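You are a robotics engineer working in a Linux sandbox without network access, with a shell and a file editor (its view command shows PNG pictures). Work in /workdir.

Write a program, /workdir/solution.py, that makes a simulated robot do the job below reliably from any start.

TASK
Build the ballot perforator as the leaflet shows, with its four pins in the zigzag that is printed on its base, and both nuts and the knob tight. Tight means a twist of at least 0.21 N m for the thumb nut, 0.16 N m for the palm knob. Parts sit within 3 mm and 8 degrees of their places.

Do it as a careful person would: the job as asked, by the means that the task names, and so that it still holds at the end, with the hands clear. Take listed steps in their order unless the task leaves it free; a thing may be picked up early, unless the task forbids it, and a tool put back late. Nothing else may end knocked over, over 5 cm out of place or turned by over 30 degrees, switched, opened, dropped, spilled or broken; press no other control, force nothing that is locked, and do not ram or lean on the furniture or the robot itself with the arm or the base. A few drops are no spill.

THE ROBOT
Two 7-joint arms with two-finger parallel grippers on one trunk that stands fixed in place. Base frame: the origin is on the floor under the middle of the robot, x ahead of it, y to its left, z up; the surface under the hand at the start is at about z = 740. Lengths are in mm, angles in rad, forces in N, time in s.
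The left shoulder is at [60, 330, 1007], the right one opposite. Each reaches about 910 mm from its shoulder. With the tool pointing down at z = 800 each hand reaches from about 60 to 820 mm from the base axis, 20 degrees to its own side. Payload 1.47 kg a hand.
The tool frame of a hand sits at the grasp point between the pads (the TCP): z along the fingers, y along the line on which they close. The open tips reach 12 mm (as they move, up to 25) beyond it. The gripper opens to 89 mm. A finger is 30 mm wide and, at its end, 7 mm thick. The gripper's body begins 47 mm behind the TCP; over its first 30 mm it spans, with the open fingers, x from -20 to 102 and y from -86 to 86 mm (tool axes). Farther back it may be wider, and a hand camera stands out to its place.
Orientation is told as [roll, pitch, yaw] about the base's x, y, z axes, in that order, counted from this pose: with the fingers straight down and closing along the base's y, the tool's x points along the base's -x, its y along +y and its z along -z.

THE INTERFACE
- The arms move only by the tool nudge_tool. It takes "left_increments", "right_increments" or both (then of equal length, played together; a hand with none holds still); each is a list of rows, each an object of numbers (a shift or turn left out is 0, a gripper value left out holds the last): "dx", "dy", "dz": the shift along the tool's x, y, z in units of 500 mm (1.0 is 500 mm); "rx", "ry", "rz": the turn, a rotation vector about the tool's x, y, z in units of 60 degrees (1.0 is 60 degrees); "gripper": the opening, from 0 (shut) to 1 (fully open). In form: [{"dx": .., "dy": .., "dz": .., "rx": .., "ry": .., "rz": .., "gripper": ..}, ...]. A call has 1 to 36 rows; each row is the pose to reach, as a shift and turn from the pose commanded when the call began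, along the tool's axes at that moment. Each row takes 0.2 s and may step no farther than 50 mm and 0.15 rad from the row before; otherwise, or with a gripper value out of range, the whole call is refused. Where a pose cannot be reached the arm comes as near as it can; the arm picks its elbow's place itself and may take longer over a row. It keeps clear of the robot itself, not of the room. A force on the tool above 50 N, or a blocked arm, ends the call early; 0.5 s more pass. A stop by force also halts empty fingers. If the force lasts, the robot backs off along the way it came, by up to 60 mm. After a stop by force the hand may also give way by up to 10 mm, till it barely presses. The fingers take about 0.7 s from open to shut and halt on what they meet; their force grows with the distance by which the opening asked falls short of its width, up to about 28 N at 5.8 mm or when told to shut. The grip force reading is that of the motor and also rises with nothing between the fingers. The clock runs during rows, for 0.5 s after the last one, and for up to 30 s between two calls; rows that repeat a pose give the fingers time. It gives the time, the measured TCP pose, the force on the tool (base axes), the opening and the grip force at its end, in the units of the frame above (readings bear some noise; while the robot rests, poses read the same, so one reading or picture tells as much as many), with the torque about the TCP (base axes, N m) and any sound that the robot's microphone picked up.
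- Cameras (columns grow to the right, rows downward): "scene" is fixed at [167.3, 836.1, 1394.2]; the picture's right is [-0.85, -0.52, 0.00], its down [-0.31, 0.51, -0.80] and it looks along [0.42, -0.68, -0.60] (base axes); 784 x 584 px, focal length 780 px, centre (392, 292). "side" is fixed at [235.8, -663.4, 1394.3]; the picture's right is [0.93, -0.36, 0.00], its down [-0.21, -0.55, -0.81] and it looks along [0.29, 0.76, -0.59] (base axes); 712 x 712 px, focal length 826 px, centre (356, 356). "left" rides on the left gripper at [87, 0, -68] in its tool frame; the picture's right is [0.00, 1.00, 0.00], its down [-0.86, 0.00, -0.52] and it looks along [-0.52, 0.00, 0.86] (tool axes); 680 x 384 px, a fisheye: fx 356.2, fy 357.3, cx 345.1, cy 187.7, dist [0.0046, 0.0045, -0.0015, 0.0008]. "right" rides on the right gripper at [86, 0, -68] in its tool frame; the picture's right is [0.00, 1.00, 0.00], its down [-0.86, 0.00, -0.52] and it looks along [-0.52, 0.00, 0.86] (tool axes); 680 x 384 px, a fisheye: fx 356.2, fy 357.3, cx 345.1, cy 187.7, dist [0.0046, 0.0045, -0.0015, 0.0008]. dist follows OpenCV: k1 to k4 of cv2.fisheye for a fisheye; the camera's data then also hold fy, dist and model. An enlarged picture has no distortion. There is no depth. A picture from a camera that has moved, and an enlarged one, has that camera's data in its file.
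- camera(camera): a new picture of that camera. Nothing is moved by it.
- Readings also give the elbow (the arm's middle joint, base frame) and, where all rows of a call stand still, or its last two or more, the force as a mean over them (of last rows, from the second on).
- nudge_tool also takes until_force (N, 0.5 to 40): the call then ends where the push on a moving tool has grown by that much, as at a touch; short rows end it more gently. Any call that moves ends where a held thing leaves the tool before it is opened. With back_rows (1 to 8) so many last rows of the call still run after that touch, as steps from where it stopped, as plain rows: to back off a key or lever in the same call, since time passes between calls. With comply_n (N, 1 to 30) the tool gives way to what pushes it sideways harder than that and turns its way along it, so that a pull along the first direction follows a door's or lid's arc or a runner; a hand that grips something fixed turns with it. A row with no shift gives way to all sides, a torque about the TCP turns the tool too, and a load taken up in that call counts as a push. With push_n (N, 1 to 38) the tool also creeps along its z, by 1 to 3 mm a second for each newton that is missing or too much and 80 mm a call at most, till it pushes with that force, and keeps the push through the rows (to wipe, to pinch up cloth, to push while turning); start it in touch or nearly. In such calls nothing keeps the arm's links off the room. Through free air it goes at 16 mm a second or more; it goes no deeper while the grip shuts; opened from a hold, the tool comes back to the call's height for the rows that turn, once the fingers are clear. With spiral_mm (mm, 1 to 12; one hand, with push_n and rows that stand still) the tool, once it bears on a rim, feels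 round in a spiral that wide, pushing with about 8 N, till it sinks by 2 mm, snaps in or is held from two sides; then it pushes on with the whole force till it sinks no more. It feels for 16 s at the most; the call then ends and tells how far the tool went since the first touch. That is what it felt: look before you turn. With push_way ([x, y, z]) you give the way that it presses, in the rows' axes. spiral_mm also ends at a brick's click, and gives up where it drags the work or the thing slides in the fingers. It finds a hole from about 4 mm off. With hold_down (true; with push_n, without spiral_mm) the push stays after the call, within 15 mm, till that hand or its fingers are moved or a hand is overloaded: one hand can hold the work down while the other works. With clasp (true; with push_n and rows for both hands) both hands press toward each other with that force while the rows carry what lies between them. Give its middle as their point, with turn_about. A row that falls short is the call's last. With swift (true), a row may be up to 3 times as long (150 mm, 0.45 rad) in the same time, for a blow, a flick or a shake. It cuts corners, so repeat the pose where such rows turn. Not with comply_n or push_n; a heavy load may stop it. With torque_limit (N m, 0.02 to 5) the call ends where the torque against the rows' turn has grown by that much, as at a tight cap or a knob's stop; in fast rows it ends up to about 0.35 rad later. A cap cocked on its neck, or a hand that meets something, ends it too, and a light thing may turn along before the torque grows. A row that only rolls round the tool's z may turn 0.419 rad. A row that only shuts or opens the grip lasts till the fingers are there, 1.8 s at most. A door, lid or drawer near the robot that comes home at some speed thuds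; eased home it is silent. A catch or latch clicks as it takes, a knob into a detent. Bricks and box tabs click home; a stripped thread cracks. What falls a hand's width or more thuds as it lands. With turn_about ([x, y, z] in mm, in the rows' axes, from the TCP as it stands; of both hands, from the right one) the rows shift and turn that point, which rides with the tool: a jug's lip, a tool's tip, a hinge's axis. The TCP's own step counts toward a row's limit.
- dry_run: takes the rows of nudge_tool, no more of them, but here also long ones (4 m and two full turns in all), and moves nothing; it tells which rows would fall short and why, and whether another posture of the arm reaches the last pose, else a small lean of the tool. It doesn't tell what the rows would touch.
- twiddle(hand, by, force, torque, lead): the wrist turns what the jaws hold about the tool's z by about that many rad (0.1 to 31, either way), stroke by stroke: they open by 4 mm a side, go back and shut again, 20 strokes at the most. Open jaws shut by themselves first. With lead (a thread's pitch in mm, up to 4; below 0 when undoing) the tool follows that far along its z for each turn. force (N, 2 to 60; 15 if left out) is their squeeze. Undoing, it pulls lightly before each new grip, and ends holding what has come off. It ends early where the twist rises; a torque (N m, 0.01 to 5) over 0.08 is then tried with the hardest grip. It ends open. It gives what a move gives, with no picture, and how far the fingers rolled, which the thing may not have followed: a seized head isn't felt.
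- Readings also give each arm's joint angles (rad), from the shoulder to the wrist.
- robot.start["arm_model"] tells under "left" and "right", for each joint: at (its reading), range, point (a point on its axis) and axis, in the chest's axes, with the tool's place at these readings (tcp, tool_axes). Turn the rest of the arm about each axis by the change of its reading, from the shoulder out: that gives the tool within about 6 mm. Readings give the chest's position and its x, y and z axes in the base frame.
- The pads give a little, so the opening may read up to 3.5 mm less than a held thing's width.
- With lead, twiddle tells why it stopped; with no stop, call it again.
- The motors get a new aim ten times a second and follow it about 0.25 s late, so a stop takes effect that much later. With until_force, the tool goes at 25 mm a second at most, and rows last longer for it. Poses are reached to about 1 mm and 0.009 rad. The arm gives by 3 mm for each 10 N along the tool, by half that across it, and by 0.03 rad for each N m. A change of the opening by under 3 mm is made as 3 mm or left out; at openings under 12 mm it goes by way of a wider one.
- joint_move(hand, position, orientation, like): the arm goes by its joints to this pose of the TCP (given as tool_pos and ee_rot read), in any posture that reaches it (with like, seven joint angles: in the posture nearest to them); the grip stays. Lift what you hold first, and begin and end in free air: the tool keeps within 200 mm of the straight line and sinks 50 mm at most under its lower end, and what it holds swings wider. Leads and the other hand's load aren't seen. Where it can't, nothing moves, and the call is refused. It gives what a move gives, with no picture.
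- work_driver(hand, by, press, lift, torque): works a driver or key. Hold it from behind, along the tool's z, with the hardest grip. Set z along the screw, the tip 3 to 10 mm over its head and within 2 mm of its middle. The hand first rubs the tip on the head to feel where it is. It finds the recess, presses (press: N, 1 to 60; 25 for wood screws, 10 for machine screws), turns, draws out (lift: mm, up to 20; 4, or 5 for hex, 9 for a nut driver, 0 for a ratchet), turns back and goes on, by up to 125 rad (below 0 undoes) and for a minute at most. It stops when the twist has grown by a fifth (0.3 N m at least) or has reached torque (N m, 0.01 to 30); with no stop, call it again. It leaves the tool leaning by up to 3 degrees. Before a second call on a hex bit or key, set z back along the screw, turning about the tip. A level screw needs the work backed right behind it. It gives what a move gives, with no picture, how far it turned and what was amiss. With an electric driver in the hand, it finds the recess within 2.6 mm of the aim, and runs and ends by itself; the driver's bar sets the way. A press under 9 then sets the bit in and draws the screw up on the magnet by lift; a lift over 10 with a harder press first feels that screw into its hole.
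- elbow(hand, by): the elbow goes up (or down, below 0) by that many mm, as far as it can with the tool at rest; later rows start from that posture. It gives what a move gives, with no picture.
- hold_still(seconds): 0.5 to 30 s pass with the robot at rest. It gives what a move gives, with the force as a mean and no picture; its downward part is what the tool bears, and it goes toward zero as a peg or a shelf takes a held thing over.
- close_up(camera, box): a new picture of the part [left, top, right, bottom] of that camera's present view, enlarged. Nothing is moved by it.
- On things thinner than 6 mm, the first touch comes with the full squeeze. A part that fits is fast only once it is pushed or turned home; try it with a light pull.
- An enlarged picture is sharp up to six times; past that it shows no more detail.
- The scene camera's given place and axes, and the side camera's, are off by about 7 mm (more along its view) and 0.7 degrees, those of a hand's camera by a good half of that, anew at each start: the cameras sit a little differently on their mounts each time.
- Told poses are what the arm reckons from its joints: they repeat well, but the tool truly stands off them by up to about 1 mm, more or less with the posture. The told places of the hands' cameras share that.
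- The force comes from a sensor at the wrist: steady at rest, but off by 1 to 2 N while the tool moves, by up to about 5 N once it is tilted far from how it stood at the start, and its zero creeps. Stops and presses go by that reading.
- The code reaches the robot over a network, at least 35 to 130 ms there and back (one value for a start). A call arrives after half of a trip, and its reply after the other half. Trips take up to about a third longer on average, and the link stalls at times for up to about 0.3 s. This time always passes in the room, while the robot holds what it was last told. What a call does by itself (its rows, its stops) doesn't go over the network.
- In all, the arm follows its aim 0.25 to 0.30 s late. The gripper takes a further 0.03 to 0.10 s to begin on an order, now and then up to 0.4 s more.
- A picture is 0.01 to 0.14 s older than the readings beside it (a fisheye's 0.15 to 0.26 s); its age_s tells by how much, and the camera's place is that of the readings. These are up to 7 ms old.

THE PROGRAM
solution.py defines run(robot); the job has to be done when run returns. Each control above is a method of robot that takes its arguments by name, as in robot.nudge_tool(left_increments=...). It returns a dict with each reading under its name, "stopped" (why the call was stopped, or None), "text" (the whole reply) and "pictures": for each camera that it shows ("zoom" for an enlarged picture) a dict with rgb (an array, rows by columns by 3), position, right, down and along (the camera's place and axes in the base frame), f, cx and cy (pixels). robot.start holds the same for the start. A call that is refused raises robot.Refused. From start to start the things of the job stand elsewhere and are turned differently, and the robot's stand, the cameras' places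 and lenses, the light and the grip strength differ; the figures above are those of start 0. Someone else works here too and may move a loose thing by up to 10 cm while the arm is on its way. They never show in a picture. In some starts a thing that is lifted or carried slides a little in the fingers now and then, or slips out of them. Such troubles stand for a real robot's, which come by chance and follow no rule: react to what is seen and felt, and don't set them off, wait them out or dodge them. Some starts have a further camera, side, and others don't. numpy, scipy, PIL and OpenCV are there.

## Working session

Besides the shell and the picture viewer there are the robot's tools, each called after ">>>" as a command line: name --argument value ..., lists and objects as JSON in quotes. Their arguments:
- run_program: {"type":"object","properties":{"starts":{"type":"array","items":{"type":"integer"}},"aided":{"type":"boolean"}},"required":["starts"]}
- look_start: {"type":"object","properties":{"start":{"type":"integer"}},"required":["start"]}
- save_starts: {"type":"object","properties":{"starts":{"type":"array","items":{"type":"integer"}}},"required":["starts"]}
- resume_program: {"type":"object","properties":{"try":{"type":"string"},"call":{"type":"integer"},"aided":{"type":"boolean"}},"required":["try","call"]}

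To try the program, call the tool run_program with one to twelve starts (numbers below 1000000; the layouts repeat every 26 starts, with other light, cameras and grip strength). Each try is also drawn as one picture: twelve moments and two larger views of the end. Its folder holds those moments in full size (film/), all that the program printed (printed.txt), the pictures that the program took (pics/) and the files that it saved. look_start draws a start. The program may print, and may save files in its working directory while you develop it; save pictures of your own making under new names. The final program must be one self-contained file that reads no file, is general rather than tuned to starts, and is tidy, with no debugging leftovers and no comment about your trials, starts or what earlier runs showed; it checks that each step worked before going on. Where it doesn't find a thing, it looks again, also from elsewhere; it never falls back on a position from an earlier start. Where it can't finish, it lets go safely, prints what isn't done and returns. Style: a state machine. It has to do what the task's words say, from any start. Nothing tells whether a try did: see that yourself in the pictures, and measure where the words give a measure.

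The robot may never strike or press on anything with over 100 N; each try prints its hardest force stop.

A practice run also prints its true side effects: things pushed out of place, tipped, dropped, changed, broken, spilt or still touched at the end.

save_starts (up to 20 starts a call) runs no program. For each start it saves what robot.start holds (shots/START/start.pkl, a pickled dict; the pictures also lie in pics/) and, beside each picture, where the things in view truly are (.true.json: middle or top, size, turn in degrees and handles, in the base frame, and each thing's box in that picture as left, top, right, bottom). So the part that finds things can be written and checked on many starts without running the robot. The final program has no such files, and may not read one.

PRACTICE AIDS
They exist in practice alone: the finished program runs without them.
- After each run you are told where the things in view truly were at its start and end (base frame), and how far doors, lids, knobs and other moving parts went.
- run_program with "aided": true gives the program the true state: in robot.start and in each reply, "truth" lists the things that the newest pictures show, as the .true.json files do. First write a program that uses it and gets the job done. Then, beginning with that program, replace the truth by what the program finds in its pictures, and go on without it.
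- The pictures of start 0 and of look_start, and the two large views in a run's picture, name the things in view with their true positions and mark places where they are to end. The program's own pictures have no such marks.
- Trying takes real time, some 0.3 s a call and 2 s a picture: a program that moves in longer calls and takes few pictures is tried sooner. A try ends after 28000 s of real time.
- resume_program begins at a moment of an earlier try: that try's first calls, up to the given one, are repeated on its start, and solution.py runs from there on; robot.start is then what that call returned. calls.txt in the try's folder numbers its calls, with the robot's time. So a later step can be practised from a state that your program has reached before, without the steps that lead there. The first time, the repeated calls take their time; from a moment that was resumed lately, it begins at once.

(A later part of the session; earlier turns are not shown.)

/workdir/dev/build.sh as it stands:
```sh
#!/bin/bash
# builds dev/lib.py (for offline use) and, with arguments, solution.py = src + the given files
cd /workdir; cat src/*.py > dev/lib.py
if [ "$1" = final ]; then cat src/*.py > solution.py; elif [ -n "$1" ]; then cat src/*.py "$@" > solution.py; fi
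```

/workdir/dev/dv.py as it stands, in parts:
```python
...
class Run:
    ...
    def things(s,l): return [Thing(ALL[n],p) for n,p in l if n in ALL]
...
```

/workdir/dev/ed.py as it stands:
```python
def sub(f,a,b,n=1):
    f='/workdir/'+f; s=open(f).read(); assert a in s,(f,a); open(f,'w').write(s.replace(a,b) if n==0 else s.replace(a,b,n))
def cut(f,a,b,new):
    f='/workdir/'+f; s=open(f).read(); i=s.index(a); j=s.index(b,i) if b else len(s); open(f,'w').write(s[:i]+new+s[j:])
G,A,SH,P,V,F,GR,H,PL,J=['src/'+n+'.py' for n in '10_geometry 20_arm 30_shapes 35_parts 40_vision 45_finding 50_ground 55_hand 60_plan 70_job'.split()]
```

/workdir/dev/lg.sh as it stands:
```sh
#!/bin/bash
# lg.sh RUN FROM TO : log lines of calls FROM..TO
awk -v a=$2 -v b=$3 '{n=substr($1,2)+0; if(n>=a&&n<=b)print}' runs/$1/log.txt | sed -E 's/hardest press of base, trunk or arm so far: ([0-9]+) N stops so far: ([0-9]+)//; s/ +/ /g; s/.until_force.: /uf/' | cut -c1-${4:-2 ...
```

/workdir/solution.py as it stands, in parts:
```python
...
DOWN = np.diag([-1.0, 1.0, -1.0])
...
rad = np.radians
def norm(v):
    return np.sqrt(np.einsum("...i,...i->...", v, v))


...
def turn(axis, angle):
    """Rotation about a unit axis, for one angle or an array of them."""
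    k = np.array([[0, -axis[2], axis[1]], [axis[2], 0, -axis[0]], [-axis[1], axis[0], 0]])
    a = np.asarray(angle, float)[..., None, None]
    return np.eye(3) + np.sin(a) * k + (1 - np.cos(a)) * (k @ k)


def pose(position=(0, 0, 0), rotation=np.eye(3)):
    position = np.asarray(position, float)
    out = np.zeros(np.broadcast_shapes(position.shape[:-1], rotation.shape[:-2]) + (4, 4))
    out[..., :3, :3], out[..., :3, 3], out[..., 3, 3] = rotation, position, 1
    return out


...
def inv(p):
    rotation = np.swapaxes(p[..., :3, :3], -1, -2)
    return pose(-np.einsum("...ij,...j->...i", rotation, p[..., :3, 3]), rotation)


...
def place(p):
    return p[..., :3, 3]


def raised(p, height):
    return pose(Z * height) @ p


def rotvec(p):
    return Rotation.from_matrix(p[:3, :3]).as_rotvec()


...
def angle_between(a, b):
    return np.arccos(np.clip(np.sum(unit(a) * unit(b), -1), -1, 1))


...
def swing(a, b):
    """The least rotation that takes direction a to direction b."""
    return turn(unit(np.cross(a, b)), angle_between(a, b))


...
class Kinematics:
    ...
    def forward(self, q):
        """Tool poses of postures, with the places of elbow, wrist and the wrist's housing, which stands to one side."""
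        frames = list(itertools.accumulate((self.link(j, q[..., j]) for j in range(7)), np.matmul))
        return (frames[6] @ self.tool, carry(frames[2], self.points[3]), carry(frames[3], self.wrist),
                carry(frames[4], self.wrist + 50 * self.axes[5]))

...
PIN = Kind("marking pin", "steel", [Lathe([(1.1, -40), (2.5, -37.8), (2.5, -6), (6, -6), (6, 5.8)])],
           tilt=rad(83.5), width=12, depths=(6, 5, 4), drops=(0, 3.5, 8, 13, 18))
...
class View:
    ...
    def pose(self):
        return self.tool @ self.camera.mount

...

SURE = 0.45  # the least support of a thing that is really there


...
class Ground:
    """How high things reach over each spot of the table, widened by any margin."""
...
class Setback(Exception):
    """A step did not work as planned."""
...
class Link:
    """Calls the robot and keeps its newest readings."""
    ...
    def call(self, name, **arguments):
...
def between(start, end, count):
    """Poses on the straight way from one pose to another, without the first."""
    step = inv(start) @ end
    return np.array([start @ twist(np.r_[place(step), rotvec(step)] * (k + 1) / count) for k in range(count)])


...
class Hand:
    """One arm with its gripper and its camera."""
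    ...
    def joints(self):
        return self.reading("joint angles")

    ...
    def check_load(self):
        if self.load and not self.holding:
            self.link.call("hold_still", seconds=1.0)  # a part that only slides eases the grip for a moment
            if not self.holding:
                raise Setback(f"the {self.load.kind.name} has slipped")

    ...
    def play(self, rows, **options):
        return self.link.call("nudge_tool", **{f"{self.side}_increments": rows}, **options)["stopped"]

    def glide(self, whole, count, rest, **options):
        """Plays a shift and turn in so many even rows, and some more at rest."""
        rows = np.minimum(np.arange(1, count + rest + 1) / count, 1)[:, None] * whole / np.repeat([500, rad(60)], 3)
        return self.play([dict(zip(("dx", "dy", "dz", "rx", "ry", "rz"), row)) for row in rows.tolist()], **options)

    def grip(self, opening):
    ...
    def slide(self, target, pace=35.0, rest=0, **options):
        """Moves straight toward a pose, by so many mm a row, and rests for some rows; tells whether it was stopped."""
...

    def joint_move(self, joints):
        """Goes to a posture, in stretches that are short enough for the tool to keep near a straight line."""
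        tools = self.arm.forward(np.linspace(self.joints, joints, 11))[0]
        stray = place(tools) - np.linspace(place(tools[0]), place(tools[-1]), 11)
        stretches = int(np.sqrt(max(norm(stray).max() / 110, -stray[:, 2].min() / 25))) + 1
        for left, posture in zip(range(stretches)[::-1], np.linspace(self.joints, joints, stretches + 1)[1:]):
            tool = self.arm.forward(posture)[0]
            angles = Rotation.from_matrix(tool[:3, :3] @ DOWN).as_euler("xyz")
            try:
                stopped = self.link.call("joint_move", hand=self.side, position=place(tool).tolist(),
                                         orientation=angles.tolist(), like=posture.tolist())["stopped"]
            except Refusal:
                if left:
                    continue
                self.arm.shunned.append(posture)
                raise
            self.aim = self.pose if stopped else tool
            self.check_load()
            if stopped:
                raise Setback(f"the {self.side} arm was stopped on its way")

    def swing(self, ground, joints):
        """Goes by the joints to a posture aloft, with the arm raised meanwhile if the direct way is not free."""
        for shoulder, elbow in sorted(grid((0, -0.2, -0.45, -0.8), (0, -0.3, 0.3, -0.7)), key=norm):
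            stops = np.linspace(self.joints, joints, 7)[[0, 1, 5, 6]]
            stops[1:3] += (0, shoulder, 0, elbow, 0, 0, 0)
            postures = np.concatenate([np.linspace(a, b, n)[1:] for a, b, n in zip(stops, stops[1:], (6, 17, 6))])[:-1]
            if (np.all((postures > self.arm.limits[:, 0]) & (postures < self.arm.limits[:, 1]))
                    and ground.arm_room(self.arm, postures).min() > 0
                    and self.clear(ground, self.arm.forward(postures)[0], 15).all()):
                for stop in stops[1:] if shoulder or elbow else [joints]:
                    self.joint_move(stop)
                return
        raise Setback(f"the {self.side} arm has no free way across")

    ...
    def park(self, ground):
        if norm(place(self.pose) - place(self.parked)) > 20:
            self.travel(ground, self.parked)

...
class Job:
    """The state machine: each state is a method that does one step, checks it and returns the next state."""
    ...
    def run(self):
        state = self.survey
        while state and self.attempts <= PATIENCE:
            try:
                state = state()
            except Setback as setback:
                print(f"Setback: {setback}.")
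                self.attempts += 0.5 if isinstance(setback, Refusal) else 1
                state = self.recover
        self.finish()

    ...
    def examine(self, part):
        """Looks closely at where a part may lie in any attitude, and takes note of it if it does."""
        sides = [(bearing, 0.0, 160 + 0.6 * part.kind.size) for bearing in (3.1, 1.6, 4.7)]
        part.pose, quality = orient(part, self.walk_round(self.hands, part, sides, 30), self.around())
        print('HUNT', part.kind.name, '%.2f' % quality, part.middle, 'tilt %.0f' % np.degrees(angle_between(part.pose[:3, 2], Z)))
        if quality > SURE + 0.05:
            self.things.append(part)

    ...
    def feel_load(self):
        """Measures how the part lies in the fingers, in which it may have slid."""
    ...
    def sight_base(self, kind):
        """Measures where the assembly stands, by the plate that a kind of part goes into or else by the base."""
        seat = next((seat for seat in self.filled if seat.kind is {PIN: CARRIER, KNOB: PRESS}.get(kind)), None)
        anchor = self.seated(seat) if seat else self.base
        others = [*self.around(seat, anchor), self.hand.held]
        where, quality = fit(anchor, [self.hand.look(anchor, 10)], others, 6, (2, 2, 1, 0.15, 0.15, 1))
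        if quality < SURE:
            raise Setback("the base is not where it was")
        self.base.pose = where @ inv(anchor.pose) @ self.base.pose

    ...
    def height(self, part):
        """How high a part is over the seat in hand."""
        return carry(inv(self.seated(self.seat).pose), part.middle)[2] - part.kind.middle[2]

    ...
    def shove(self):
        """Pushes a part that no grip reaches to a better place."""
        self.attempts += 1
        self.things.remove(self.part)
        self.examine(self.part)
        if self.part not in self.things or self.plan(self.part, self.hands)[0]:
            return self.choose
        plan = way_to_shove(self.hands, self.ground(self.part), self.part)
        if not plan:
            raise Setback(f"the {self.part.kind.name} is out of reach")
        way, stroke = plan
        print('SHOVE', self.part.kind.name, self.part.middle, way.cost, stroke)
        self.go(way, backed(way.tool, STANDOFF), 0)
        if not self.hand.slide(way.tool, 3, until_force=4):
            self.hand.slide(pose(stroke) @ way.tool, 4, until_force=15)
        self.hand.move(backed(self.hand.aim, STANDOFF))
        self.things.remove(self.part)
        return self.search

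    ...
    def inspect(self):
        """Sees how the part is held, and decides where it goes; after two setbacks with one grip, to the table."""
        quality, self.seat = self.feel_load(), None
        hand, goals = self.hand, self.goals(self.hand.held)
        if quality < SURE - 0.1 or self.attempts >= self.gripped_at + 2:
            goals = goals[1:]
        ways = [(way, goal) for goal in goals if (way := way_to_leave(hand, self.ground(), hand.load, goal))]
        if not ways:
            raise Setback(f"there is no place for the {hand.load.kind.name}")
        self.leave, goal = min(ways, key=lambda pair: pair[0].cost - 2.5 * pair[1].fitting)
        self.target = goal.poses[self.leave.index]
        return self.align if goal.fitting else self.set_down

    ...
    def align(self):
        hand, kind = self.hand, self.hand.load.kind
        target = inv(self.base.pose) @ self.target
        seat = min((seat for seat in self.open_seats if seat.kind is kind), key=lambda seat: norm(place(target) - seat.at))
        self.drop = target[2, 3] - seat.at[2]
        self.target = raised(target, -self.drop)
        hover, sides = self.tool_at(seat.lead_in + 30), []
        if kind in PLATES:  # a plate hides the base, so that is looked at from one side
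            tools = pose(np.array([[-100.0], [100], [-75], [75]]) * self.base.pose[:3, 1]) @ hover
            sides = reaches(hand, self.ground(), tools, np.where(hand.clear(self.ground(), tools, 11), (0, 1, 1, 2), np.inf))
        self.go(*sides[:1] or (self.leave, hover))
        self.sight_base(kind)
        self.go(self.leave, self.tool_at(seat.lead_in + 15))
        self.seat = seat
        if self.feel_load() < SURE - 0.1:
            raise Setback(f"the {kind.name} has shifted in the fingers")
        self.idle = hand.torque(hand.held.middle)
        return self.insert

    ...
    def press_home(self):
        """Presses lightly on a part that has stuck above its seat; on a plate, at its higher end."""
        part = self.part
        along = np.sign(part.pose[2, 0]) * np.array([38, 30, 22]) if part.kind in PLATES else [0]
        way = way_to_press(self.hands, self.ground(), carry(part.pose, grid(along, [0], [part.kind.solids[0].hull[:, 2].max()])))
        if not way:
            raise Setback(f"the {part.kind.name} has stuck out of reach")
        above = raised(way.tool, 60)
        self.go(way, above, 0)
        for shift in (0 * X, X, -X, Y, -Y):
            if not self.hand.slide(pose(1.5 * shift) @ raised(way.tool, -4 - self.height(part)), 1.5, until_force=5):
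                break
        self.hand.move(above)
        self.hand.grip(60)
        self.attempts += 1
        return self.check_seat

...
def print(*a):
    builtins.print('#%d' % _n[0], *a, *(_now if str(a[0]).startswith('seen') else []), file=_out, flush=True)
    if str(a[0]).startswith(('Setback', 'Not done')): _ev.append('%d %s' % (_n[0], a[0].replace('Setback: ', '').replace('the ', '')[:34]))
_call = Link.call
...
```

```bash
cd /workdir && cat > dev/x_joint.py <<'E'


def run(robot):
    np.set_printoptions(precision=2, suppress=True, linewidth=200); out = open('log.txt', 'w')
    link = Link(robot); L, R = [Hand(link, s) for s in ('left', 'right')]; R.park(Ground([]))
    def jm(q):
        t = L.arm.forward(q)[0]
        try: r = link.call("joint_move", hand='left', position=place(t).tolist(), orientation=Rotation.from_matrix(t[:3, :3] @ DOWN).as_euler("xyz").tolist(), like=list(map(float, q)))
        except Refusal: return 'NO'
        return '%.2f' % np.abs(L.joints - q).max()
    def chain(q, n): return [jm(p) for p in np.linspace(L.joints, q, n + 1)[1:]]
    for A, B in [([0.485, 0.209, -0.904, 1.981, -2.763, -0.85, 0.682], [0.38, 0.12, -0.04, 2.04, 0.01, 0.97, 1.95]),
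                 ([0.702, 0.506, 0.173, 1.785, 1.822, -0.709, -1.265], [0.55, 0.86, -0.17, 0.91, -0.39, 1.77, -0.95]),
                 ([-0.168, 0.569, 0.038, 1.426, 0.499, 1.405, 1.026], [-0.4, 0.45, 0.21, 1.87, 0.71, 1.72, -2.5])]:
        A, B = np.array(A), np.array(B)
        print('to A', *chain(A, 7), L.joints - A, file=out)
        for f in (0.2, 0.35, 0.43, 0.5, 0.58, 0.7, 0.85, 1):
            res = jm(A + f * (B - A)); d = L.joints - (A + f * (B - A)); back = '' if res == 'NO' else jm(A)
            if back == 'NO': back += ' ' + ' '.join(chain(A, 5))
            print(f, res, d if res != 'NO' and float(res) > .1 else '', 'back', back, file=out, flush=True)
        print('to B', *chain(B, 6), file=out, flush=True)
E
dev/build.sh dev/x_joint.py && python -c "import ast;ast.parse(open('solution.py').read())" && echo ok
```

```text
ok
```

>>> run_program --starts '[0]' --aided true

```text
start 0: the program ran to its end; ended at 183 s after 89 calls; force stops 0; side effects: none; picture: runs/023_start0/film.png
truly, at the start (base frame, mm): perforator base middle [625.0, 168.0, 792.0], turned -88.0 degrees; die plate middle [465.0, 421.0, 753.0], turned 75.0 degrees; guide plate middle [689.0, 344.0, 751.0], turned 170.0 degrees; pin plate middle [459.0, -66.0, 744.0], turned -91.0 degrees; press plate middle [668.0, -157.0, 762.0], turned 83.0 degrees; marking pin middle [524.0, 60.0, 745.0], turned -33.0 degrees; marking pin middle [488.0, 134.0, 745.0], turned -59.0 degrees; marking pin middle [444.0, 215.0, 745.0], turned -90.0 degrees; marking pin middle [638.0, -291.0, 745.0], turned -136.0 degrees; buffer sleeve middle [503.0, 186.0, 750.0], turned -67.0 degrees; buffer sleeve middle [725.0, 503.0, 750.0], turned 179.0 degrees; thumb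 nut middle [750.0, 15.0, 747.0], turned 88.0 degrees; thumb nut middle [716.0, -38.0, 747.0], turned 148.0 degrees; palm knob middle [782.0, -123.0, 756.0], turned -147.0 degrees; plate rest middle [600.0, -97.0, 746.0], turned -92.0 degrees; plate rest middle [551.0, 401.0, 746.0], turned -97.0 degrees
truly, at the end (base frame, mm): perforator base middle [625.0, 168.0, 792.0], turned -88.0 degrees; die plate middle [465.0, 421.0, 753.0], turned 75.0 degrees; guide plate middle [689.0, 344.0, 751.0], turned 170.0 degrees; pin plate middle [459.0, -66.0, 744.0], turned -91.0 degrees; press plate middle [668.0, -157.0, 762.0], turned 83.0 degrees; marking pin middle [524.0, 60.0, 745.0], turned -33.0 degrees; marking pin middle [488.0, 134.0, 745.0], turned -59.0 degrees; marking pin middle [444.0, 215.0, 745.0], turned -90.0 degrees; marking pin middle [638.0, -291.0, 745.0], turned -136.0 degrees; buffer sleeve middle [503.0, 186.0, 750.0], turned -67.0 degrees; buffer sleeve middle [725.0, 503.0, 750.0], turned 179.0 degrees; thumb nut middle [750.0, 15.0, 747.0], turned 88.0 degrees; thumb nut middle [716.0, -38.0, 747.0], turned 148.0 degrees; palm knob middle [782.0, -123.0, 756.0], turned -147.0 degrees; plate rest middle [551.0, 401.0, 746.0], turned -97.0 degrees; pin block middle [730.0, 140.0, 755.0], turned -90.0 degrees
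```

```bash
cd /workdir && cat runs/023_start0/log.txt
```

```text
to A 0.06 0.06 0.03 0.03 0.01 0.09 0.01 [ 0.01 -0.   -0.01  0.    0.    0.01 -0.01]
0.2 0.06  back 0.01
0.35 0.05  back 0.01
0.43 0.02  back 0.01
0.5 0.01  back 0.01
0.58 0.03  back 0.05
0.7 0.05  back 0.05
0.85 0.00  back 0.02
1 0.03  back 0.01
to B 0.04 0.10 0.02 0.04 0.09 0.02
to A 0.06 0.05 0.02 0.04 0.09 0.02 0.01 [ 0.01 -0.   -0.01  0.01 -0.01  0.    0.01]
0.2 0.03  back 0.01
0.35 0.04  back 0.03
0.43 0.01  back 0.02
0.5 0.01  back 0.03
0.58 0.04  back 0.03
0.7 0.03  back 0.02
0.85 0.02  back 0.05
1 0.01  back 0.02
to B 0.03 0.01 0.00 0.03 0.02 0.01
to A 0.04 0.00 0.00 0.00 0.00 0.00 0.01 [ 0.01 -0.   -0.01  0.    0.   -0.    0.  ]
0.2 0.00  back 0.01
0.35 0.00  back 0.04
0.43 0.01  back 0.01
0.5 0.02  back 0.04
0.58 0.01  back 0.03
0.7 0.01  back 0.01
0.85 0.02  back 0.03
1 0.02  back 0.03
to B 0.01 0.01 0.01 0.00 0.01 0.01
```

```bash
cd /workdir && cat dev/raw.py | head -20; cat dev/resume.py
```

```text
import numpy as np, pickle, time
out=open('log.txt','w')
def P(*a): print(*a,file=out,flush=True)
def show(r,tag='',h='left'):
    P(tag,'t',r['time'],'p',*r[h+'_tool_pos'],'r',*r[h+'_ee_rot'],'F',*r[h+'_wrist_force'],'T',*r[h+'_torque'],'w',r[h+'_grip_width'],r[h+'_grasp_force'],*[l[:230] for l in r['text'].split('\n') if l and not l.startswith(('left','right','chest','time'))]); return r
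def go(robot,d,n=1,h='left',**k):
    return robot.nudge_tool(**{h+'_increments':[dict(zip(('dx','dy','dz'),(np.array(d,float)/500*(i+1)/n).tolist())) for i in range(n)]},**k)
"""resume.py RUN:CALL ... -> solution.py that goes on from the last snapshot at or before CALL"""
import sys,pickle,base64,os
os.system('/workdir/dev/build.sh dev/dbg.py')
for a in sys.argv[1:]:
    r,c=a.split(':'); S=pickle.load(open(f'/workdir/runs/{r}/dbg.pkl','rb'))['snaps']; n=max(k for k in S if k<=int(c)); print(r,'call',n,S[n][:2])
    open('/workdir/solution.py','a').write('_SNAP.append(%r)\n'%base64.b64encode(pickle.dumps((n,S[n]))))
```

```bash
cd /workdir && python dev/resume.py 022_start0:68 && cat >> solution.py <<'E'
def _exp(self):
    L = self.hand
    def jm(q, like=True):
        t = L.arm.forward(q)[0]
        try: r = _call(self.link, "joint_move", hand='left', position=place(t).tolist(), orientation=Rotation.from_matrix(t[:3, :3] @ DOWN).as_euler("xyz").tolist(), **(dict(like=list(map(float, q))) if like else {}))
        except Refusal: return 'NO'
        return '%.2f' % np.abs(L.joints - q).max()
    def chain(q, n): return [jm(p) for p in np.linspace(L.joints, q, n + 1)[1:]]
    def dev(a, b):
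        T = L.arm.forward(np.linspace(a, b, 21))[0]; S = between(T[0], T[-1], 20); up = T[:, 2, :3]
        return 'slerp %.0f updev %.0f from-start max %.0f end %.0f' % (np.degrees(max(norm(rotvec(inv(s) @ t)) for s, t in zip(S, T[1:]))), np.degrees(angle_between(S[:, 2, :3], up[1:]).max()), np.degrees(angle_between(up, up[0]).max()), np.degrees(angle_between(up[-1], up[0])))
    A, B = np.array([0.485, 0.209, -0.904, 1.981, -2.763, -0.85, 0.682]), np.array([0.38, 0.12, -0.04, 2.04, 0.01, 0.97, 1.95])
    for f in (0.1, 0.2, 0.27, 0.35, 0.43, 0.5, 0.58, 0.7, 0.85, 1):
        t0 = self.link.readings['time']; res = jm(A + f * (B - A)); dt = self.link.readings['time'] - t0; back = '' if res == 'NO' else jm(A)
        if back == 'NO': back += ' ' + ' '.join(chain(A, 5))
        print(f, res, '%.1fs' % dt, 'back', back, dev(A, A + f * (B - A)))
    print('to B', *chain(B, 8)); print('to A', *chain(A, 4)); print('to B', *chain(B, 6))
    for j, d in ((6, -3.5), (6, -2), (5, -0.7), (5, 0.9), (4, 1.2), (4, 2)):
        C = B.copy(); C[j] += d; res = jm(C); print(j, d, res, dev(B, C), '' if res == 'NO' else jm(B))
Job.run = _exp
E
```

```text
022_start0 call 68 ('recover', 135.2)
```

>>> resume_program --try "022_start0" --call 68 --aided true

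```text
start 0: the program ran to its end; ended at 200 s after 44 calls; force stops 0; side effects: none; picture: runs/024_start0/film.png
truly, at the start (base frame, mm): perforator base middle [625.0, 168.0, 792.0], turned -88.0 degrees; die plate middle [465.0, 421.0, 753.0], turned 75.0 degrees; guide plate middle [689.0, 344.0, 751.0], turned 170.0 degrees; pin plate middle [459.0, -66.0, 744.0], turned -91.0 degrees; press plate middle [668.0, -157.0, 762.0], turned 83.0 degrees; marking pin middle [524.0, 60.0, 745.0], turned -33.0 degrees; marking pin middle [488.0, 134.0, 745.0], turned -59.0 degrees; marking pin middle [444.0, 215.0, 745.0], turned -90.0 degrees; marking pin middle [638.0, -291.0, 745.0], turned -136.0 degrees; buffer sleeve middle [503.0, 186.0, 750.0], turned -67.0 degrees; buffer sleeve middle [725.0, 503.0, 750.0], turned 179.0 degrees; thumb nut middle [750.0, 15.0, 747.0], turned 88.0 degrees; thumb nut middle [716.0, -38.0, 747.0], turned 148.0 degrees; palm knob middle [782.0, -123.0, 756.0], turned -147.0 degrees; plate rest middle [600.0, -97.0, 746.0], turned -92.0 degrees; plate rest middle [551.0, 401.0, 746.0], turned -97.0 degrees
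truly, at the end (base frame, mm): perforator base middle [625.0, 168.0, 792.0], turned -88.0 degrees; die plate middle [527.0, 197.0, 756.0], turned 129.0 degrees; guide plate middle [689.0, 344.0, 751.0], turned 170.0 degrees; pin plate middle [459.0, -66.0, 744.0], turned -91.0 degrees; press plate middle [668.0, -157.0, 762.0], turned 83.0 degrees; marking pin middle [524.0, 60.0, 745.0], turned -33.0 degrees; marking pin middle [486.0, 147.0, 745.0], turned -133.0 degrees; marking pin middle [504.0, 175.0, 745.0], turned 82.0 degrees; marking pin middle [638.0, -291.0, 745.0], turned -136.0 degrees; buffer sleeve middle [537.0, 92.0, 750.0], turned -149.0 degrees; buffer sleeve middle [725.0, 503.0, 750.0], turned 179.0 degrees; thumb nut middle [750.0, 15.0, 747.0], turned 88.0 degrees; thumb nut middle [716.0, -38.0, 747.0], turned 148.0 degrees; palm knob middle [782.0, -123.0, 756.0], turned -147.0 degrees; pin block middle [730.0, 140.0, 755.0], turned -90.0 degrees; plate rest middle [551.0, 401.0, 746.0], turned -98.0 degrees
filled 0 real 89 cpu 1 events 0
```

```bash
cd /workdir && cut -d' ' -f2- runs/024_start0/log.txt
```

```text
0.1 0.02 1.1s back 0.00 slerp 0 updev 0 from-start max 17 end 17
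0.2 0.05 1.5s back 0.01 slerp 2 updev 2 from-start max 31 end 31
0.27 0.05 1.8s back 0.01 slerp 3 updev 3 from-start max 40 end 40
0.35 0.10 2.1s back 0.04 slerp 5 updev 5 from-start max 48 end 48
0.43 NO 0.0s back  slerp 8 updev 8 from-start max 54 end 54
0.5 NO 0.0s back  slerp 11 updev 10 from-start max 57 end 57
0.58 NO 0.0s back  slerp 15 updev 14 from-start max 57 end 57
0.7 NO 0.0s back  slerp 21 updev 21 from-start max 57 end 51
0.85 NO 0.0s back  slerp 33 updev 32 from-start max 57 end 36
1 NO 0.0s back  slerp 179 updev 63 from-start max 57 end 14
to B 0.03 0.04 0.05 0.04 0.08 0.02 0.05 0.09
to A 0.07 0.03 NO NO
to B 0.03 0.06 0.08 0.02 0.01 0.04
6 -3.5 0.04 slerp 180 updev 1 from-start max 1 end 1 0.11
6 -2 0.02 slerp 0 updev 0 from-start max 1 end 1 0.08
5 -0.7 0.07 slerp 0 updev 0 from-start max 40 end 40 0.07
5 0.9 0.05 slerp 0 updev 0 from-start max 52 end 52 0.04
4 1.2 0.04 slerp 0 updev 0 from-start max 56 end 56 0.03
4 2 0.10 slerp 0 updev 0 from-start max 89 end 89 0.01
```

```bash
cd /workdir; grep -h "HUNT marking" runs/022_start3/log.txt | awk '{printf "%s ", $5}'; cd dev; cat > e2.py <<'E'
from ed import *
cut(H,'    def joint_move(self, joints):','    def swing(self','''    def joint_move(self, joints, halvings=4):
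        """Goes to a posture. A way on which the tool would stray, or which the robot refuses, is gone in two halves."""
        postures = np.linspace(self.joints, joints, 11)
        tools = self.arm.forward(postures)[0]
        stray = place(tools) - np.linspace(place(tools[0]), place(tools[-1]), 11)
        straight = norm(stray).max() < 130 and stray[:, 2].min() > -25
        if not (straight and self.try_posture(joints, tools[-1])):
            if not halvings:
                self.arm.shunned.append(joints)
                raise Setback(f"the {self.side} arm finds no way to a posture")
            for posture in postures[5::5]:
                self.joint_move(posture, halvings - 1)

    def try_posture(self, joints, tool):
        angles = Rotation.from_matrix(tool[:3, :3] @ DOWN).as_euler("xyz")
        try:
            stopped = self.link.call("joint_move", hand=self.side, position=place(tool).tolist(),
                                     orientation=angles.tolist(), like=joints.tolist())["stopped"]
        except Refusal:
            return False
        self.aim = self.pose if stopped else tool
        self.check_load()
        if stopped:
            raise Setback(f"the {self.side} arm was stopped on its way")
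        return True

''')
sub(J,'self.attempts += 0.5 if isinstance(setback, Refusal) else 1','self.attempts += 1')
sub(H,'''    def glide(self, whole, count, rest, **options):
        """Plays a shift and turn in so many even rows, and some more at rest."""
        rows = np.minimum(np.arange(1, count + rest + 1) / count, 1)[:, None] * whole / np.repeat([500, rad(60)], 3)
        return self.play([dict(zip(("dx", "dy", "dz", "rx", "ry", "rz"), row)) for row in rows.tolist()], **options)
''','''    def follow(self, steps, **options):
        """Plays shifts and turns from the present pose, one in each row."""
        rows = steps / np.repeat([500, rad(60)], 3)
        return self.play([dict(zip(("dx", "dy", "dz", "rx", "ry", "rz"), row)) for row in rows.tolist()], **options)

    def glide(self, whole, count, rest, **options):
        """Plays a shift and turn in so many even rows, and some more at rest."""
        return self.follow(np.minimum(np.arange(1, count + rest + 1) / count, 1)[:, None] * whole, **options)

    def rub(self, radius, force):
        """Presses down, and meanwhile moves to and fro over the spot in all directions."""
        angles = np.linspace(0, 2 * np.pi, 37)[1:]
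        shifts, axes = radius * np.sin(2 * angles)[:, None] * (turn(Z, angles) @ X), self.aim[:3, :3]
        self.follow(np.c_[shifts @ axes, 0 * shifts], push_n=force, push_way=(-Z @ axes).tolist())
        self.aim = self.pose
''')
sub(J,'''        for shift in (0 * X, X, -X, Y, -Y):
            if not self.hand.slide(pose(1.5 * shift) @ raised(way.tool, -4 - self.height(part)), 1.5, until_force=5):
                break
''','''        if self.hand.slide(raised(way.tool, -4 - self.height(part)), 2, until_force=4):
            self.hand.rub(3.0, 3.0)
''')
sub(J,'"""Presses lightly on a part that has stuck above its seat; on a plate, at its higher end."""','"""Presses lightly on a part that has stuck above its seat, and wiggles it; a plate at its higher end."""')
sub(F,'''SURE = 0.45  # the least support of a thing that is really there
''','''SURE = 0.45  # the support that shows a thing to be there
FAINT = 0.3  # the support that will do where it is expected
''')
sub(J,'''        if quality < SURE:
            self.things.remove(part)
            raise Setback(f"the {part.kind.name} is not where it was")''','''        if quality < (FAINT if part.kind is PIN else SURE):  # steel mirrors the table
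            self.things.remove(part)
            raise Setback(f"the {part.kind.name} is not where it was")''')
sub(J,'if quality < SURE - 0.1 or','if quality < FAINT or')
sub(J,'if self.feel_load() < SURE - 0.1:','if self.feel_load() < FAINT:')
sub(J,'if quality > SURE + 0.05:','if quality > max(SURE + 0.05 - 0.03 * max(self.attempts - 3, 0), FAINT):')
E
python e2.py && cd .. && python dev/resume.py 022_start2:485 && python -c "import ast;ast.parse(open('solution.py').read())" && cat >> solution.py <<'E'
_d = Job.done
Job.done = lambda self: (_d(self), None)[1]
E
```

```text
0.58 0.67 0.58 0.58 0.58 0.58 0.58 0.58 0.57 0.59 0.59 0.58 0.67 0.67 0.58 0.58 0.58 0.57 0.58 0.58 0.58 0.59 0.58 0.57 0.61 022_start2 call 485 ('press_home', 827.2)
```

>>> resume_program --try "022_start2" --call 485 --aided true

```text
start 2: the program ran to its end; ended at 866 s after 14 calls; force stops 0; side effects: none; picture: runs/025_start2/film.png
truly, at the start (base frame, mm): perforator base middle [645.0, 140.0, 792.0], turned -90.0 degrees; die plate middle [536.0, 399.0, 750.0], turned -106.0 degrees; guide plate middle [674.0, 402.0, 757.0], turned -90.0 degrees; pin plate middle [509.0, -62.0, 756.0], turned -105.0 degrees; press plate middle [612.0, -80.0, 762.0], turned -87.0 degrees; marking pin middle [440.0, 167.0, 745.0], turned 27.0 degrees; marking pin middle [545.0, 221.0, 745.0], turned 118.0 degrees; marking pin middle [725.0, 286.0, 745.0], turned 166.0 degrees; marking pin middle [791.0, 300.0, 745.0], turned 88.0 degrees; buffer sleeve middle [609.0, 266.0, 750.0], turned -50.0 degrees; buffer sleeve middle [818.0, 455.0, 750.0], turned -18.0 degrees; thumb nut middle [657.0, -241.0, 747.0], turned -172.0 degrees; thumb nut middle [749.0, -305.0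, 747.0], turned -117.0 degrees; palm knob middle [687.0, -153.0, 756.0], turned 67.0 degrees; plate rest middle [567.0, -82.0, 746.0], turned -87.0 degrees; plate rest middle [629.0, 402.0, 746.0], turned -90.0 degrees
truly, at the end (base frame, mm): perforator base middle [645.0, 140.0, 792.0], turned -90.0 degrees; die plate middle [645.0, 140.0, 764.0], turned -90.0 degrees; guide plate middle [645.0, 140.0, 773.0], turned -90.0 degrees; pin plate middle [645.0, 139.0, 802.0], turned -90.0 degrees; press plate middle [612.0, -80.0, 762.0], turned -87.0 degrees; marking pin middle [631.0, 106.0, 795.0], turned 77.0 degrees; marking pin middle [659.0, 129.0, 795.0], turned 99.0 degrees; marking pin middle [631.0, 151.0, 795.0], turned 118.0 degrees; marking pin middle [659.0, 172.0, 795.0], turned 120.0 degrees; buffer sleeve middle [645.0, 202.0, 788.0], turned -22.0 degrees; buffer sleeve middle [645.0, 77.0, 788.0], turned -64.0 degrees; thumb nut middle [657.0, -241.0, 747.0], turned -172.0 degrees; thumb nut middle [749.0, -305.0, 747.0], turned -117.0 degrees; palm knob middle [687.0, -153.0, 756.0], turned 67.0 degrees
filled 9 real 52 cpu 4 events 1
```

```bash
cd /workdir && dev/lg.sh 025_start2 487 490 150 | grep -v fit; dev/build.sh dev/dbg.py && python -c "import ast;ast.parse(open('solution.py').read())" && echo built
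```

```text
#487 l nudge 2 p 660.9 173.8 913.1 F -0.3 0.2 0.6 w 0.0 22.6
#488 l nudge 35 {uf4} p 661.4 173.6 848.3 F -0.2 0.1 1.1 w 0.0 22.0 stopped in row 34 (left hand): FORCE
#489 l nudge 36 {'push_n': 3.0, 'push_way': [0.0, 0.0, 1.0]} p 661.3 174.8 842.0 F -0.5 1.8 3.7 w 0.0 23.0
#490 l nudge 3 p 660.3 173.4 911.0 F 0.0 0.5 0.3 w 0.0 22.6
built
```

>>> run_program --starts '[4,5,8,9,12,13,14,17]' --aided true

```text
start 4: the program ran to its end; ended at 1447 s after 730 calls; force stops 0; side effects: none; picture: runs/026_start4/film.png
truly, at the start (base frame, mm): perforator base middle [436.0, 173.0, 792.0], turned 178.0 degrees; die plate middle [593.0, 524.0, 754.0], turned -120.0 degrees; guide plate middle [811.0, 547.0, 745.0], turned 150.0 degrees; pin plate middle [494.0, -104.0, 744.0], turned 92.0 degrees; press plate middle [670.0, 61.0, 760.0], turned -45.0 degrees; marking pin middle [665.0, 380.0, 745.0], turned 139.0 degrees; marking pin middle [400.0, 342.0, 745.0], turned 143.0 degrees; marking pin middle [562.0, 341.0, 745.0], turned 179.0 degrees; marking pin middle [602.0, 345.0, 745.0], turned -171.0 degrees; buffer sleeve middle [743.0, 362.0, 750.0], turned -114.0 degrees; buffer sleeve middle [725.0, 427.0, 750.0], turned 98.0 degrees; thumb nut middle [777.0, 19.0, 747.0], turned -161.0 degrees; thumb nut middle [743.0, -166.0, 747.0], turned -94.0 degrees; palm knob middle [802.0, -45.0, 756.0], turned -97.0 degrees; plate rest middle [625.0, 3.0, 746.0], turned -62.0 degrees; plate rest middle [597.0, 491.0, 746.0], turned -92.0 degrees
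truly, at the end (base frame, mm): perforator base middle [436.0, 173.0, 792.0], turned 178.0 degrees; die plate middle [436.0, 174.0, 764.0], turned 178.0 degrees; guide plate middle [437.0, 173.0, 773.0], turned -2.0 degrees; pin plate middle [436.0, 174.0, 802.0], turned 178.0 degrees; press plate middle [437.0, 173.0, 828.0], turned -1.0 degrees; marking pin middle [403.0, 188.0, 795.0], turned -19.0 degrees; marking pin middle [448.0, 187.0, 795.0], turned -12.0 degrees; marking pin middle [469.0, 159.0, 795.0], turned 178.0 degrees; marking pin middle [425.0, 160.0, 795.0], turned 146.0 degrees; buffer sleeve middle [498.0, 171.0, 788.0], turned -132.0 degrees; buffer sleeve middle [374.0, 175.0, 788.0], turned -72.0 degrees; thumb nut middle [498.0, 171.0, 834.0], turned -179.0 degrees; thumb nut middle [374.0, 175.0, 835.0], turned 107.0 degrees; palm knob middle [437.0, 173.0, 844.0], turned 97.0 degrees
filled 13 real 2208 cpu 165 events 1

start 5: the program ran to its end; ended at 1422 s after 737 calls; force stops 0; side effects: none; picture: runs/026_start5/film.png
truly, at the start (base frame, mm): perforator base middle [549.0, 261.0, 792.0], turned 170.0 degrees; die plate middle [524.0, 476.0, 756.0], turned -94.0 degrees; guide plate middle [631.0, 473.0, 757.0], turned 97.0 degrees; pin plate middle [470.0, 6.0, 752.0], turned 45.0 degrees; press plate middle [704.0, -134.0, 758.0], turned 134.0 degrees; marking pin middle [797.0, 38.0, 745.0], turned 83.0 degrees; marking pin middle [400.0, 238.0, 745.0], turned 100.0 degrees; marking pin middle [718.0, -13.0, 745.0], turned -37.0 degrees; marking pin middle [602.0, -179.0, 745.0], turned 169.0 degrees; buffer sleeve middle [337.0, 327.0, 750.0], turned -82.0 degrees; buffer sleeve middle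 [782.0, 235.0, 750.0], turned 113.0 degrees; thumb nut middle [440.0, 160.0, 747.0], turned 66.0 degrees; thumb nut middle [796.0, -12.0, 747.0], turned 19.0 degrees; palm knob middle [667.0, 103.0, 756.0], turned -96.0 degrees; plate rest middle [569.0, 473.0, 746.0], turned -94.0 degrees; plate rest middle [583.0, -40.0, 746.0], turned -88.0 degrees
truly, at the end (base frame, mm): perforator base middle [548.0, 261.0, 792.0], turned 170.0 degrees; die plate middle [548.0, 261.0, 764.0], turned 170.0 degrees; guide plate middle [548.0, 261.0, 773.0], turned -10.0 degrees; pin plate middle [548.0, 261.0, 802.0], turned 170.0 degrees; press plate middle [549.0, 261.0, 828.0], turned 170.0 degrees; marking pin middle [561.0, 273.0, 795.0], turned 0.0 degrees; marking pin middle [518.0, 281.0, 795.0], turned -19.0 degrees; marking pin middle [578.0, 242.0, 795.0], turned -179.0 degrees; marking pin middle [534.0, 249.0, 795.0], turned -159.0 degrees; buffer sleeve middle [487.0, 272.0, 788.0], turned -151.0 degrees; buffer sleeve middle [610.0, 250.0, 788.0], turned 132.0 degrees; thumb nut middle [609.0, 250.0, 835.0], turned -99.0 degrees; thumb nut middle [487.0, 272.0, 834.0], turned 111.0 degrees; palm knob middle [549.0, 261.0, 844.0], turned -1.0 degrees; plate rest middle [569.0, 473.0, 746.0], turned -94.0 degrees
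filled 13 real 2210 cpu 135 events 0

start 8: the program ran to its end; ended at 1524 s after 785 calls; force stops 0; side effects: none; picture: runs/026_start8/film.png
truly, at the start (base frame, mm): perforator base middle [595.0, 140.0, 792.0], turned -90.0 degrees; die plate middle [529.0, 457.0, 750.0], turned 120.0 degrees; guide plate middle [680.0, 378.0, 755.0], turned -90.0 degrees; pin plate middle [386.0, 115.0, 744.0], turned 74.0 degrees; press plate middle [583.0, -207.0, 756.0], turned -172.0 degrees; marking pin middle [498.0, 112.0, 745.0], turned -176.0 degrees; marking pin middle [742.0, 278.0, 745.0], turned -99.0 degrees; marking pin middle [601.0, 299.0, 745.0], turned -167.0 degrees; marking pin middle [751.0, -169.0, 745.0], turned -159.0 degrees; buffer sleeve middle [674.0, 236.0, 750.0], turned 163.0 degrees; buffer sleeve middle [561.0, 8.0, 750.0], turned -112.0 degrees; thumb nut middle [832.0, -244.0, 747.0], turned -99.0 degrees; thumb nut middle [761.0, 14.0, 747.0], turned 178.0 degrees; palm knob middle [678.0, -285.0, 756.0], turned 10.0 degrees; plate rest middle [623.0, -106.0, 746.0], turned -82.0 degrees; plate rest middle [637.0, 437.0, 746.0], turned -74.0 degrees
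truly, at the end (base frame, mm): perforator base middle [595.0, 140.0, 792.0], turned -90.0 degrees; die plate middle [595.0, 140.0, 764.0], turned 89.0 degrees; guide plate middle [595.0, 139.0, 773.0], turned -91.0 degrees; pin plate middle [595.0, 140.0, 802.0], turned 90.0 degrees; press plate middle [595.0, 140.0, 828.0], turned -90.0 degrees; marking pin middle [609.0, 173.0, 795.0], turned 59.0 degrees; marking pin middle [609.0, 128.0, 795.0], turned 47.0 degrees; marking pin middle [581.0, 107.0, 795.0], turned 135.0 degrees; marking pin middle [581.0, 151.0, 795.0], turned 76.0 degrees; buffer sleeve middle [595.0, 202.0, 788.0], turned 178.0 degrees; buffer sleeve middle [595.0, 77.0, 788.0], turned -111.0 degrees; thumb nut middle [595.0, 78.0, 835.0], turned 76.0 degrees; thumb nut middle [595.0, 202.0, 834.0], turned -130.0 degrees; palm knob middle [595.0, 140.0, 844.0], turned 24.0 degrees
filled 13 real 2473 cpu 161 events 1

start 9: the program ran to its end; ended at 1322 s after 683 calls; force stops 0; side effects: none; picture: runs/026_start9/film.png
truly, at the start (base frame, mm): perforator base middle [483.0, 111.0, 792.0], turned -144.0 degrees; die plate middle [595.0, 524.0, 744.0], turned 158.0 degrees; guide plate middle [597.0, 318.0, 755.0], turned 103.0 degrees; pin plate middle [475.0, -87.0, 751.0], turned 151.0 degrees; press plate middle [706.0, -54.0, 759.0], turned -176.0 degrees; marking pin middle [615.0, 57.0, 745.0], turned 96.0 degrees; marking pin middle [634.0, 179.0, 745.0], turned -172.0 degrees; marking pin middle [671.0, 168.0, 745.0], turned -8.0 degrees; marking pin middle [722.0, 3.0, 745.0], turned 86.0 degrees; buffer sleeve middle [695.0, 348.0, 750.0], turned -11.0 degrees; buffer sleeve middle [683.0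, 290.0, 750.0], turned -33.0 degrees; thumb nut middle [560.0, -259.0, 747.0], turned -163.0 degrees; thumb nut middle [764.0, -151.0, 747.0], turned 37.0 degrees; palm knob middle [772.0, -248.0, 756.0], turned -174.0 degrees; plate rest middle [534.0, 362.0, 746.0], turned -75.0 degrees; plate rest middle [588.0, -89.0, 746.0], turned -103.0 degrees
truly, at the end (base frame, mm): perforator base middle [483.0, 111.0, 792.0], turned -144.0 degrees; die plate middle [483.0, 112.0, 764.0], turned 36.0 degrees; guide plate middle [483.0, 112.0, 773.0], turned 36.0 degrees; pin plate middle [483.0, 112.0, 802.0], turned -144.0 degrees; press plate middle [483.0, 111.0, 828.0], turned -144.0 degrees; marking pin middle [483.0, 130.0, 795.0], turned -15.0 degrees; marking pin middle [482.0, 94.0, 795.0], turned -179.0 degrees; marking pin middle [448.0, 104.0, 795.0], turned 156.0 degrees; marking pin middle [518.0, 120.0, 795.0], turned -141.0 degrees; buffer sleeve middle [433.0, 75.0, 788.0], turned -49.0 degrees; buffer sleeve middle [533.0, 147.0, 788.0], turned -42.0 degrees; thumb nut middle [433.0, 75.0, 835.0], turned 117.0 degrees; thumb nut middle [533.0, 148.0, 834.0], turned -127.0 degrees; palm knob middle [483.0, 111.0, 844.0], turned -18.0 degrees; plate rest middle [534.0, 362.0, 746.0], turned -75.0 degrees
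filled 13 real 2105 cpu 132 events 0

start 12: the program ran to its end; ended at 1345 s after 687 calls; force stops 0; side effects: none; picture: runs/026_start12/film.png
truly, at the start (base frame, mm): perforator base middle [614.0, 150.0, 792.0], turned -91.0 degrees; die plate middle [490.0, 443.0, 753.0], turned 10.0 degrees; guide plate middle [654.0, 346.0, 752.0], turned -96.0 degrees; pin plate middle [423.0, -135.0, 744.0], turned -66.0 degrees; press plate middle [622.0, -231.0, 760.0], turned 79.0 degrees; marking pin middle [627.0, 495.0, 745.0], turned -140.0 degrees; marking pin middle [707.0, 199.0, 745.0], turned 139.0 degrees; marking pin middle [500.0, 173.0, 745.0], turned 10.0 degrees; marking pin middle [781.0, 246.0, 745.0], turned 115.0 degrees; buffer sleeve middle [733.0, 386.0, 750.0], turned -31.0 degrees; buffer sleeve middle [727.0, 293.0, 750.0], turned 176.0 degrees; thumb nut middle [511.0, 33.0, 747.0], turned 97.0 degrees; thumb nut middle [690.0, -106.0, 747.0], turned 82.0 degrees; palm knob middle [896.0, -106.0, 756.0], turned 36.0 degrees; plate rest middle [575.0, -139.0, 746.0], turned -96.0 degrees; plate rest middle [595.0, 375.0, 746.0], turned -90.0 degrees
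truly, at the end (base frame, mm): perforator base middle [613.0, 150.0, 792.0], turned -91.0 degrees; die plate middle [613.0, 150.0, 764.0], turned -91.0 degrees; guide plate middle [613.0, 149.0, 773.0], turned -90.0 degrees; pin plate middle [614.0, 150.0, 802.0], turned -91.0 degrees; press plate middle [614.0, 150.0, 828.0], turned -91.0 degrees; marking pin middle [599.0, 117.0, 795.0], turned 119.0 degrees; marking pin middle [628.0, 139.0, 795.0], turned 9.0 degrees; marking pin middle [600.0, 161.0, 795.0], turned 91.0 degrees; marking pin middle [628.0, 183.0, 795.0], turned 109.0 degrees; buffer sleeve middle [614.0, 212.0, 788.0], turned -45.0 degrees; buffer sleeve middle [613.0, 88.0, 788.0], turned 161.0 degrees; thumb nut middle [614.0, 212.0, 835.0], turned -109.0 degrees; thumb nut middle [613.0, 88.0, 834.0], turned -175.0 degrees; palm knob middle [614.0, 149.0, 844.0], turned 6.0 degrees
filled 13 real 2160 cpu 142 events 0

start 13: the program ran to its end; ended at 1691 s after 913 calls; force stops 0; side effects: none; picture: runs/026_start13/film.png
truly, at the start (base frame, mm): perforator base middle [486.0, 187.0, 792.0], turned 43.0 degrees; die plate middle [474.0, 384.0, 750.0], turned -65.0 degrees; guide plate middle [659.0, 484.0, 755.0], turned 101.0 degrees; pin plate middle [430.0, -157.0, 744.0], turned -88.0 degrees; press plate middle [669.0, -163.0, 760.0], turned 88.0 degrees; marking pin middle [636.0, 174.0, 745.0], turned -147.0 degrees; marking pin middle [446.0, 23.0, 745.0], turned -26.0 degrees; marking pin middle [781.0, 82.0, 745.0], turned 20.0 degrees; marking pin middle [681.0, 73.0, 745.0], turned 14.0 degrees; buffer sleeve middle [657.0, 301.0, 750.0], turned -35.0 degrees; buffer sleeve middle [740.0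, 427.0, 750.0], turned -124.0 degrees; thumb nut middle [567.0, 5.0, 747.0], turned -172.0 degrees; thumb nut middle [724.0, 8.0, 747.0], turned -59.0 degrees; palm knob middle [757.0, -89.0, 756.0], turned 52.0 degrees; plate rest middle [590.0, 419.0, 746.0], turned -87.0 degrees; plate rest middle [614.0, -115.0, 746.0], turned -98.0 degrees
truly, at the end (base frame, mm): perforator base middle [486.0, 187.0, 792.0], turned 43.0 degrees; die plate middle [486.0, 187.0, 764.0], turned 43.0 degrees; guide plate middle [486.0, 187.0, 773.0], turned -137.0 degrees; pin plate middle [486.0, 187.0, 802.0], turned -136.0 degrees; press plate middle [486.0, 187.0, 828.0], turned 43.0 degrees; marking pin middle [519.0, 200.0, 795.0], turned -168.0 degrees; marking pin middle [487.0, 169.0, 795.0], turned -145.0 degrees; marking pin middle [452.0, 174.0, 795.0], turned 173.0 degrees; marking pin middle [484.0, 205.0, 795.0], turned 22.0 degrees; buffer sleeve middle [531.0, 230.0, 788.0], turned -39.0 degrees; buffer sleeve middle [441.0, 144.0, 788.0], turned -158.0 degrees; thumb nut middle [441.0, 145.0, 835.0], turned -9.0 degrees; thumb nut middle [531.0, 229.0, 835.0], turned 152.0 degrees; palm knob middle [486.0, 188.0, 844.0], turned -85.0 degrees
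filled 13 real 2668 cpu 191 events 3

start 14: the program ran to its end; ended at 1408 s after 726 calls; force stops 0; side effects: none; picture: runs/026_start14/film.png
truly, at the start (base frame, mm): perforator base middle [470.0, 132.0, 792.0], turned -172.0 degrees; die plate middle [446.0, 272.0, 744.0], turned 4.0 degrees; guide plate middle [603.0, 448.0, 756.0], turned 118.0 degrees; pin plate middle [436.0, -60.0, 744.0], turned 55.0 degrees; press plate middle [603.0, -190.0, 762.0], turned -61.0 degrees; marking pin middle [645.0, 36.0, 745.0], turned 62.0 degrees; marking pin middle [638.0, -24.0, 745.0], turned -57.0 degrees; marking pin middle [756.0, -67.0, 745.0], turned -49.0 degrees; marking pin middle [733.0, 398.0, 745.0], turned -53.0 degrees; buffer sleeve middle [644.0, 238.0, 750.0], turned 163.0 degrees; buffer sleeve middle [624.0, 148.0, 750.0], turned 86.0 degrees; thumb nut middle [716.0, -136.0, 747.0], turned 14.0 degrees; thumb nut middle [806.0, -211.0, 747.0], turned -20.0 degrees; palm knob middle [733.0, -267.0, 756.0], turned 85.0 degrees; plate rest middle [588.0, -136.0, 746.0], turned -85.0 degrees; plate rest middle [532.0, 414.0, 746.0], turned -62.0 degrees
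truly, at the end (base frame, mm): perforator base middle [470.0, 132.0, 792.0], turned -172.0 degrees; die plate middle [470.0, 132.0, 764.0], turned 8.0 degrees; guide plate middle [470.0, 132.0, 773.0], turned 8.0 degrees; pin plate middle [471.0, 132.0, 802.0], turned 9.0 degrees; press plate middle [470.0, 132.0, 828.0], turned 8.0 degrees; marking pin middle [462.0, 117.0, 795.0], turned -177.0 degrees; marking pin middle [505.0, 123.0, 795.0], turned 173.0 degrees; marking pin middle [436.0, 141.0, 795.0], turned -149.0 degrees; marking pin middle [479.0, 148.0, 795.0], turned -36.0 degrees; buffer sleeve middle [531.0, 140.0, 788.0], turned 157.0 degrees; buffer sleeve middle [408.0, 122.0, 788.0], turned 55.0 degrees; thumb nut middle [409.0, 123.0, 835.0], turned 100.0 degrees; thumb nut middle [531.0, 141.0, 834.0], turned 29.0 degrees; palm knob middle [470.0, 132.0, 844.0], turned -132.0 degrees; plate rest middle [532.0, 413.0, 746.0], turned -62.0 degrees
filled 13 real 2331 cpu 158 events 1

start 17: the program ran to its end; ended at 917 s after 473 calls; force stops 0; side effects: none; picture: runs/026_start17/film.png
truly, at the start (base frame, mm): perforator base middle [595.0, 140.0, 792.0], turned -90.0 degrees; die plate middle [468.0, 448.0, 744.0], turned -100.0 degrees; guide plate middle [663.0, 341.0, 757.0], turned -99.0 degrees; pin plate middle [501.0, -50.0, 753.0], turned 54.0 degrees; press plate middle [689.0, -222.0, 757.0], turned 107.0 degrees; marking pin middle [624.0, 469.0, 745.0], turned -170.0 degrees; marking pin middle [507.0, 73.0, 745.0], turned -63.0 degrees; marking pin middle [784.0, -208.0, 745.0], turned 12.0 degrees; marking pin middle [672.0, 60.0, 745.0], turned 159.0 degrees; buffer sleeve middle [481.0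, 161.0, 750.0], turned 43.0 degrees; buffer sleeve middle [683.0, 220.0, 750.0], turned -156.0 degrees; thumb nut middle [779.0, -97.0, 747.0], turned -15.0 degrees; thumb nut middle [352.0, -93.0, 747.0], turned -32.0 degrees; palm knob middle [885.0, -210.0, 756.0], turned -87.0 degrees; plate rest middle [618.0, 348.0, 746.0], turned -99.0 degrees; plate rest middle [588.0, -91.0, 746.0], turned -92.0 degrees
truly, at the end (base frame, mm): perforator base middle [595.0, 140.0, 792.0], turned -90.0 degrees; die plate middle [595.0, 139.0, 764.0], turned -90.0 degrees; guide plate middle [595.0, 140.0, 773.0], turned -90.0 degrees; pin plate middle [595.0, 139.0, 802.0], turned 90.0 degrees; press plate middle [689.0, -222.0, 757.0], turned 107.0 degrees; marking pin middle [581.0, 106.0, 795.0], turned 135.0 degrees; marking pin middle [581.0, 150.0, 795.0], turned 75.0 degrees; marking pin middle [609.0, 128.0, 795.0], turned 75.0 degrees; marking pin middle [450.0, 60.0, 745.0], turned 91.0 degrees; buffer sleeve middle [595.0, 201.0, 788.0], turned 43.0 degrees; buffer sleeve middle [595.0, 78.0, 788.0], turned -165.0 degrees; thumb nut middle [779.0, -97.0, 747.0], turned -15.0 degrees; thumb nut middle [352.0, -93.0, 747.0], turned -32.0 degrees; palm knob middle [885.0, -210.0, 756.0], turned -87.0 degrees
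filled 8 real 1033 cpu 135 events 1
```

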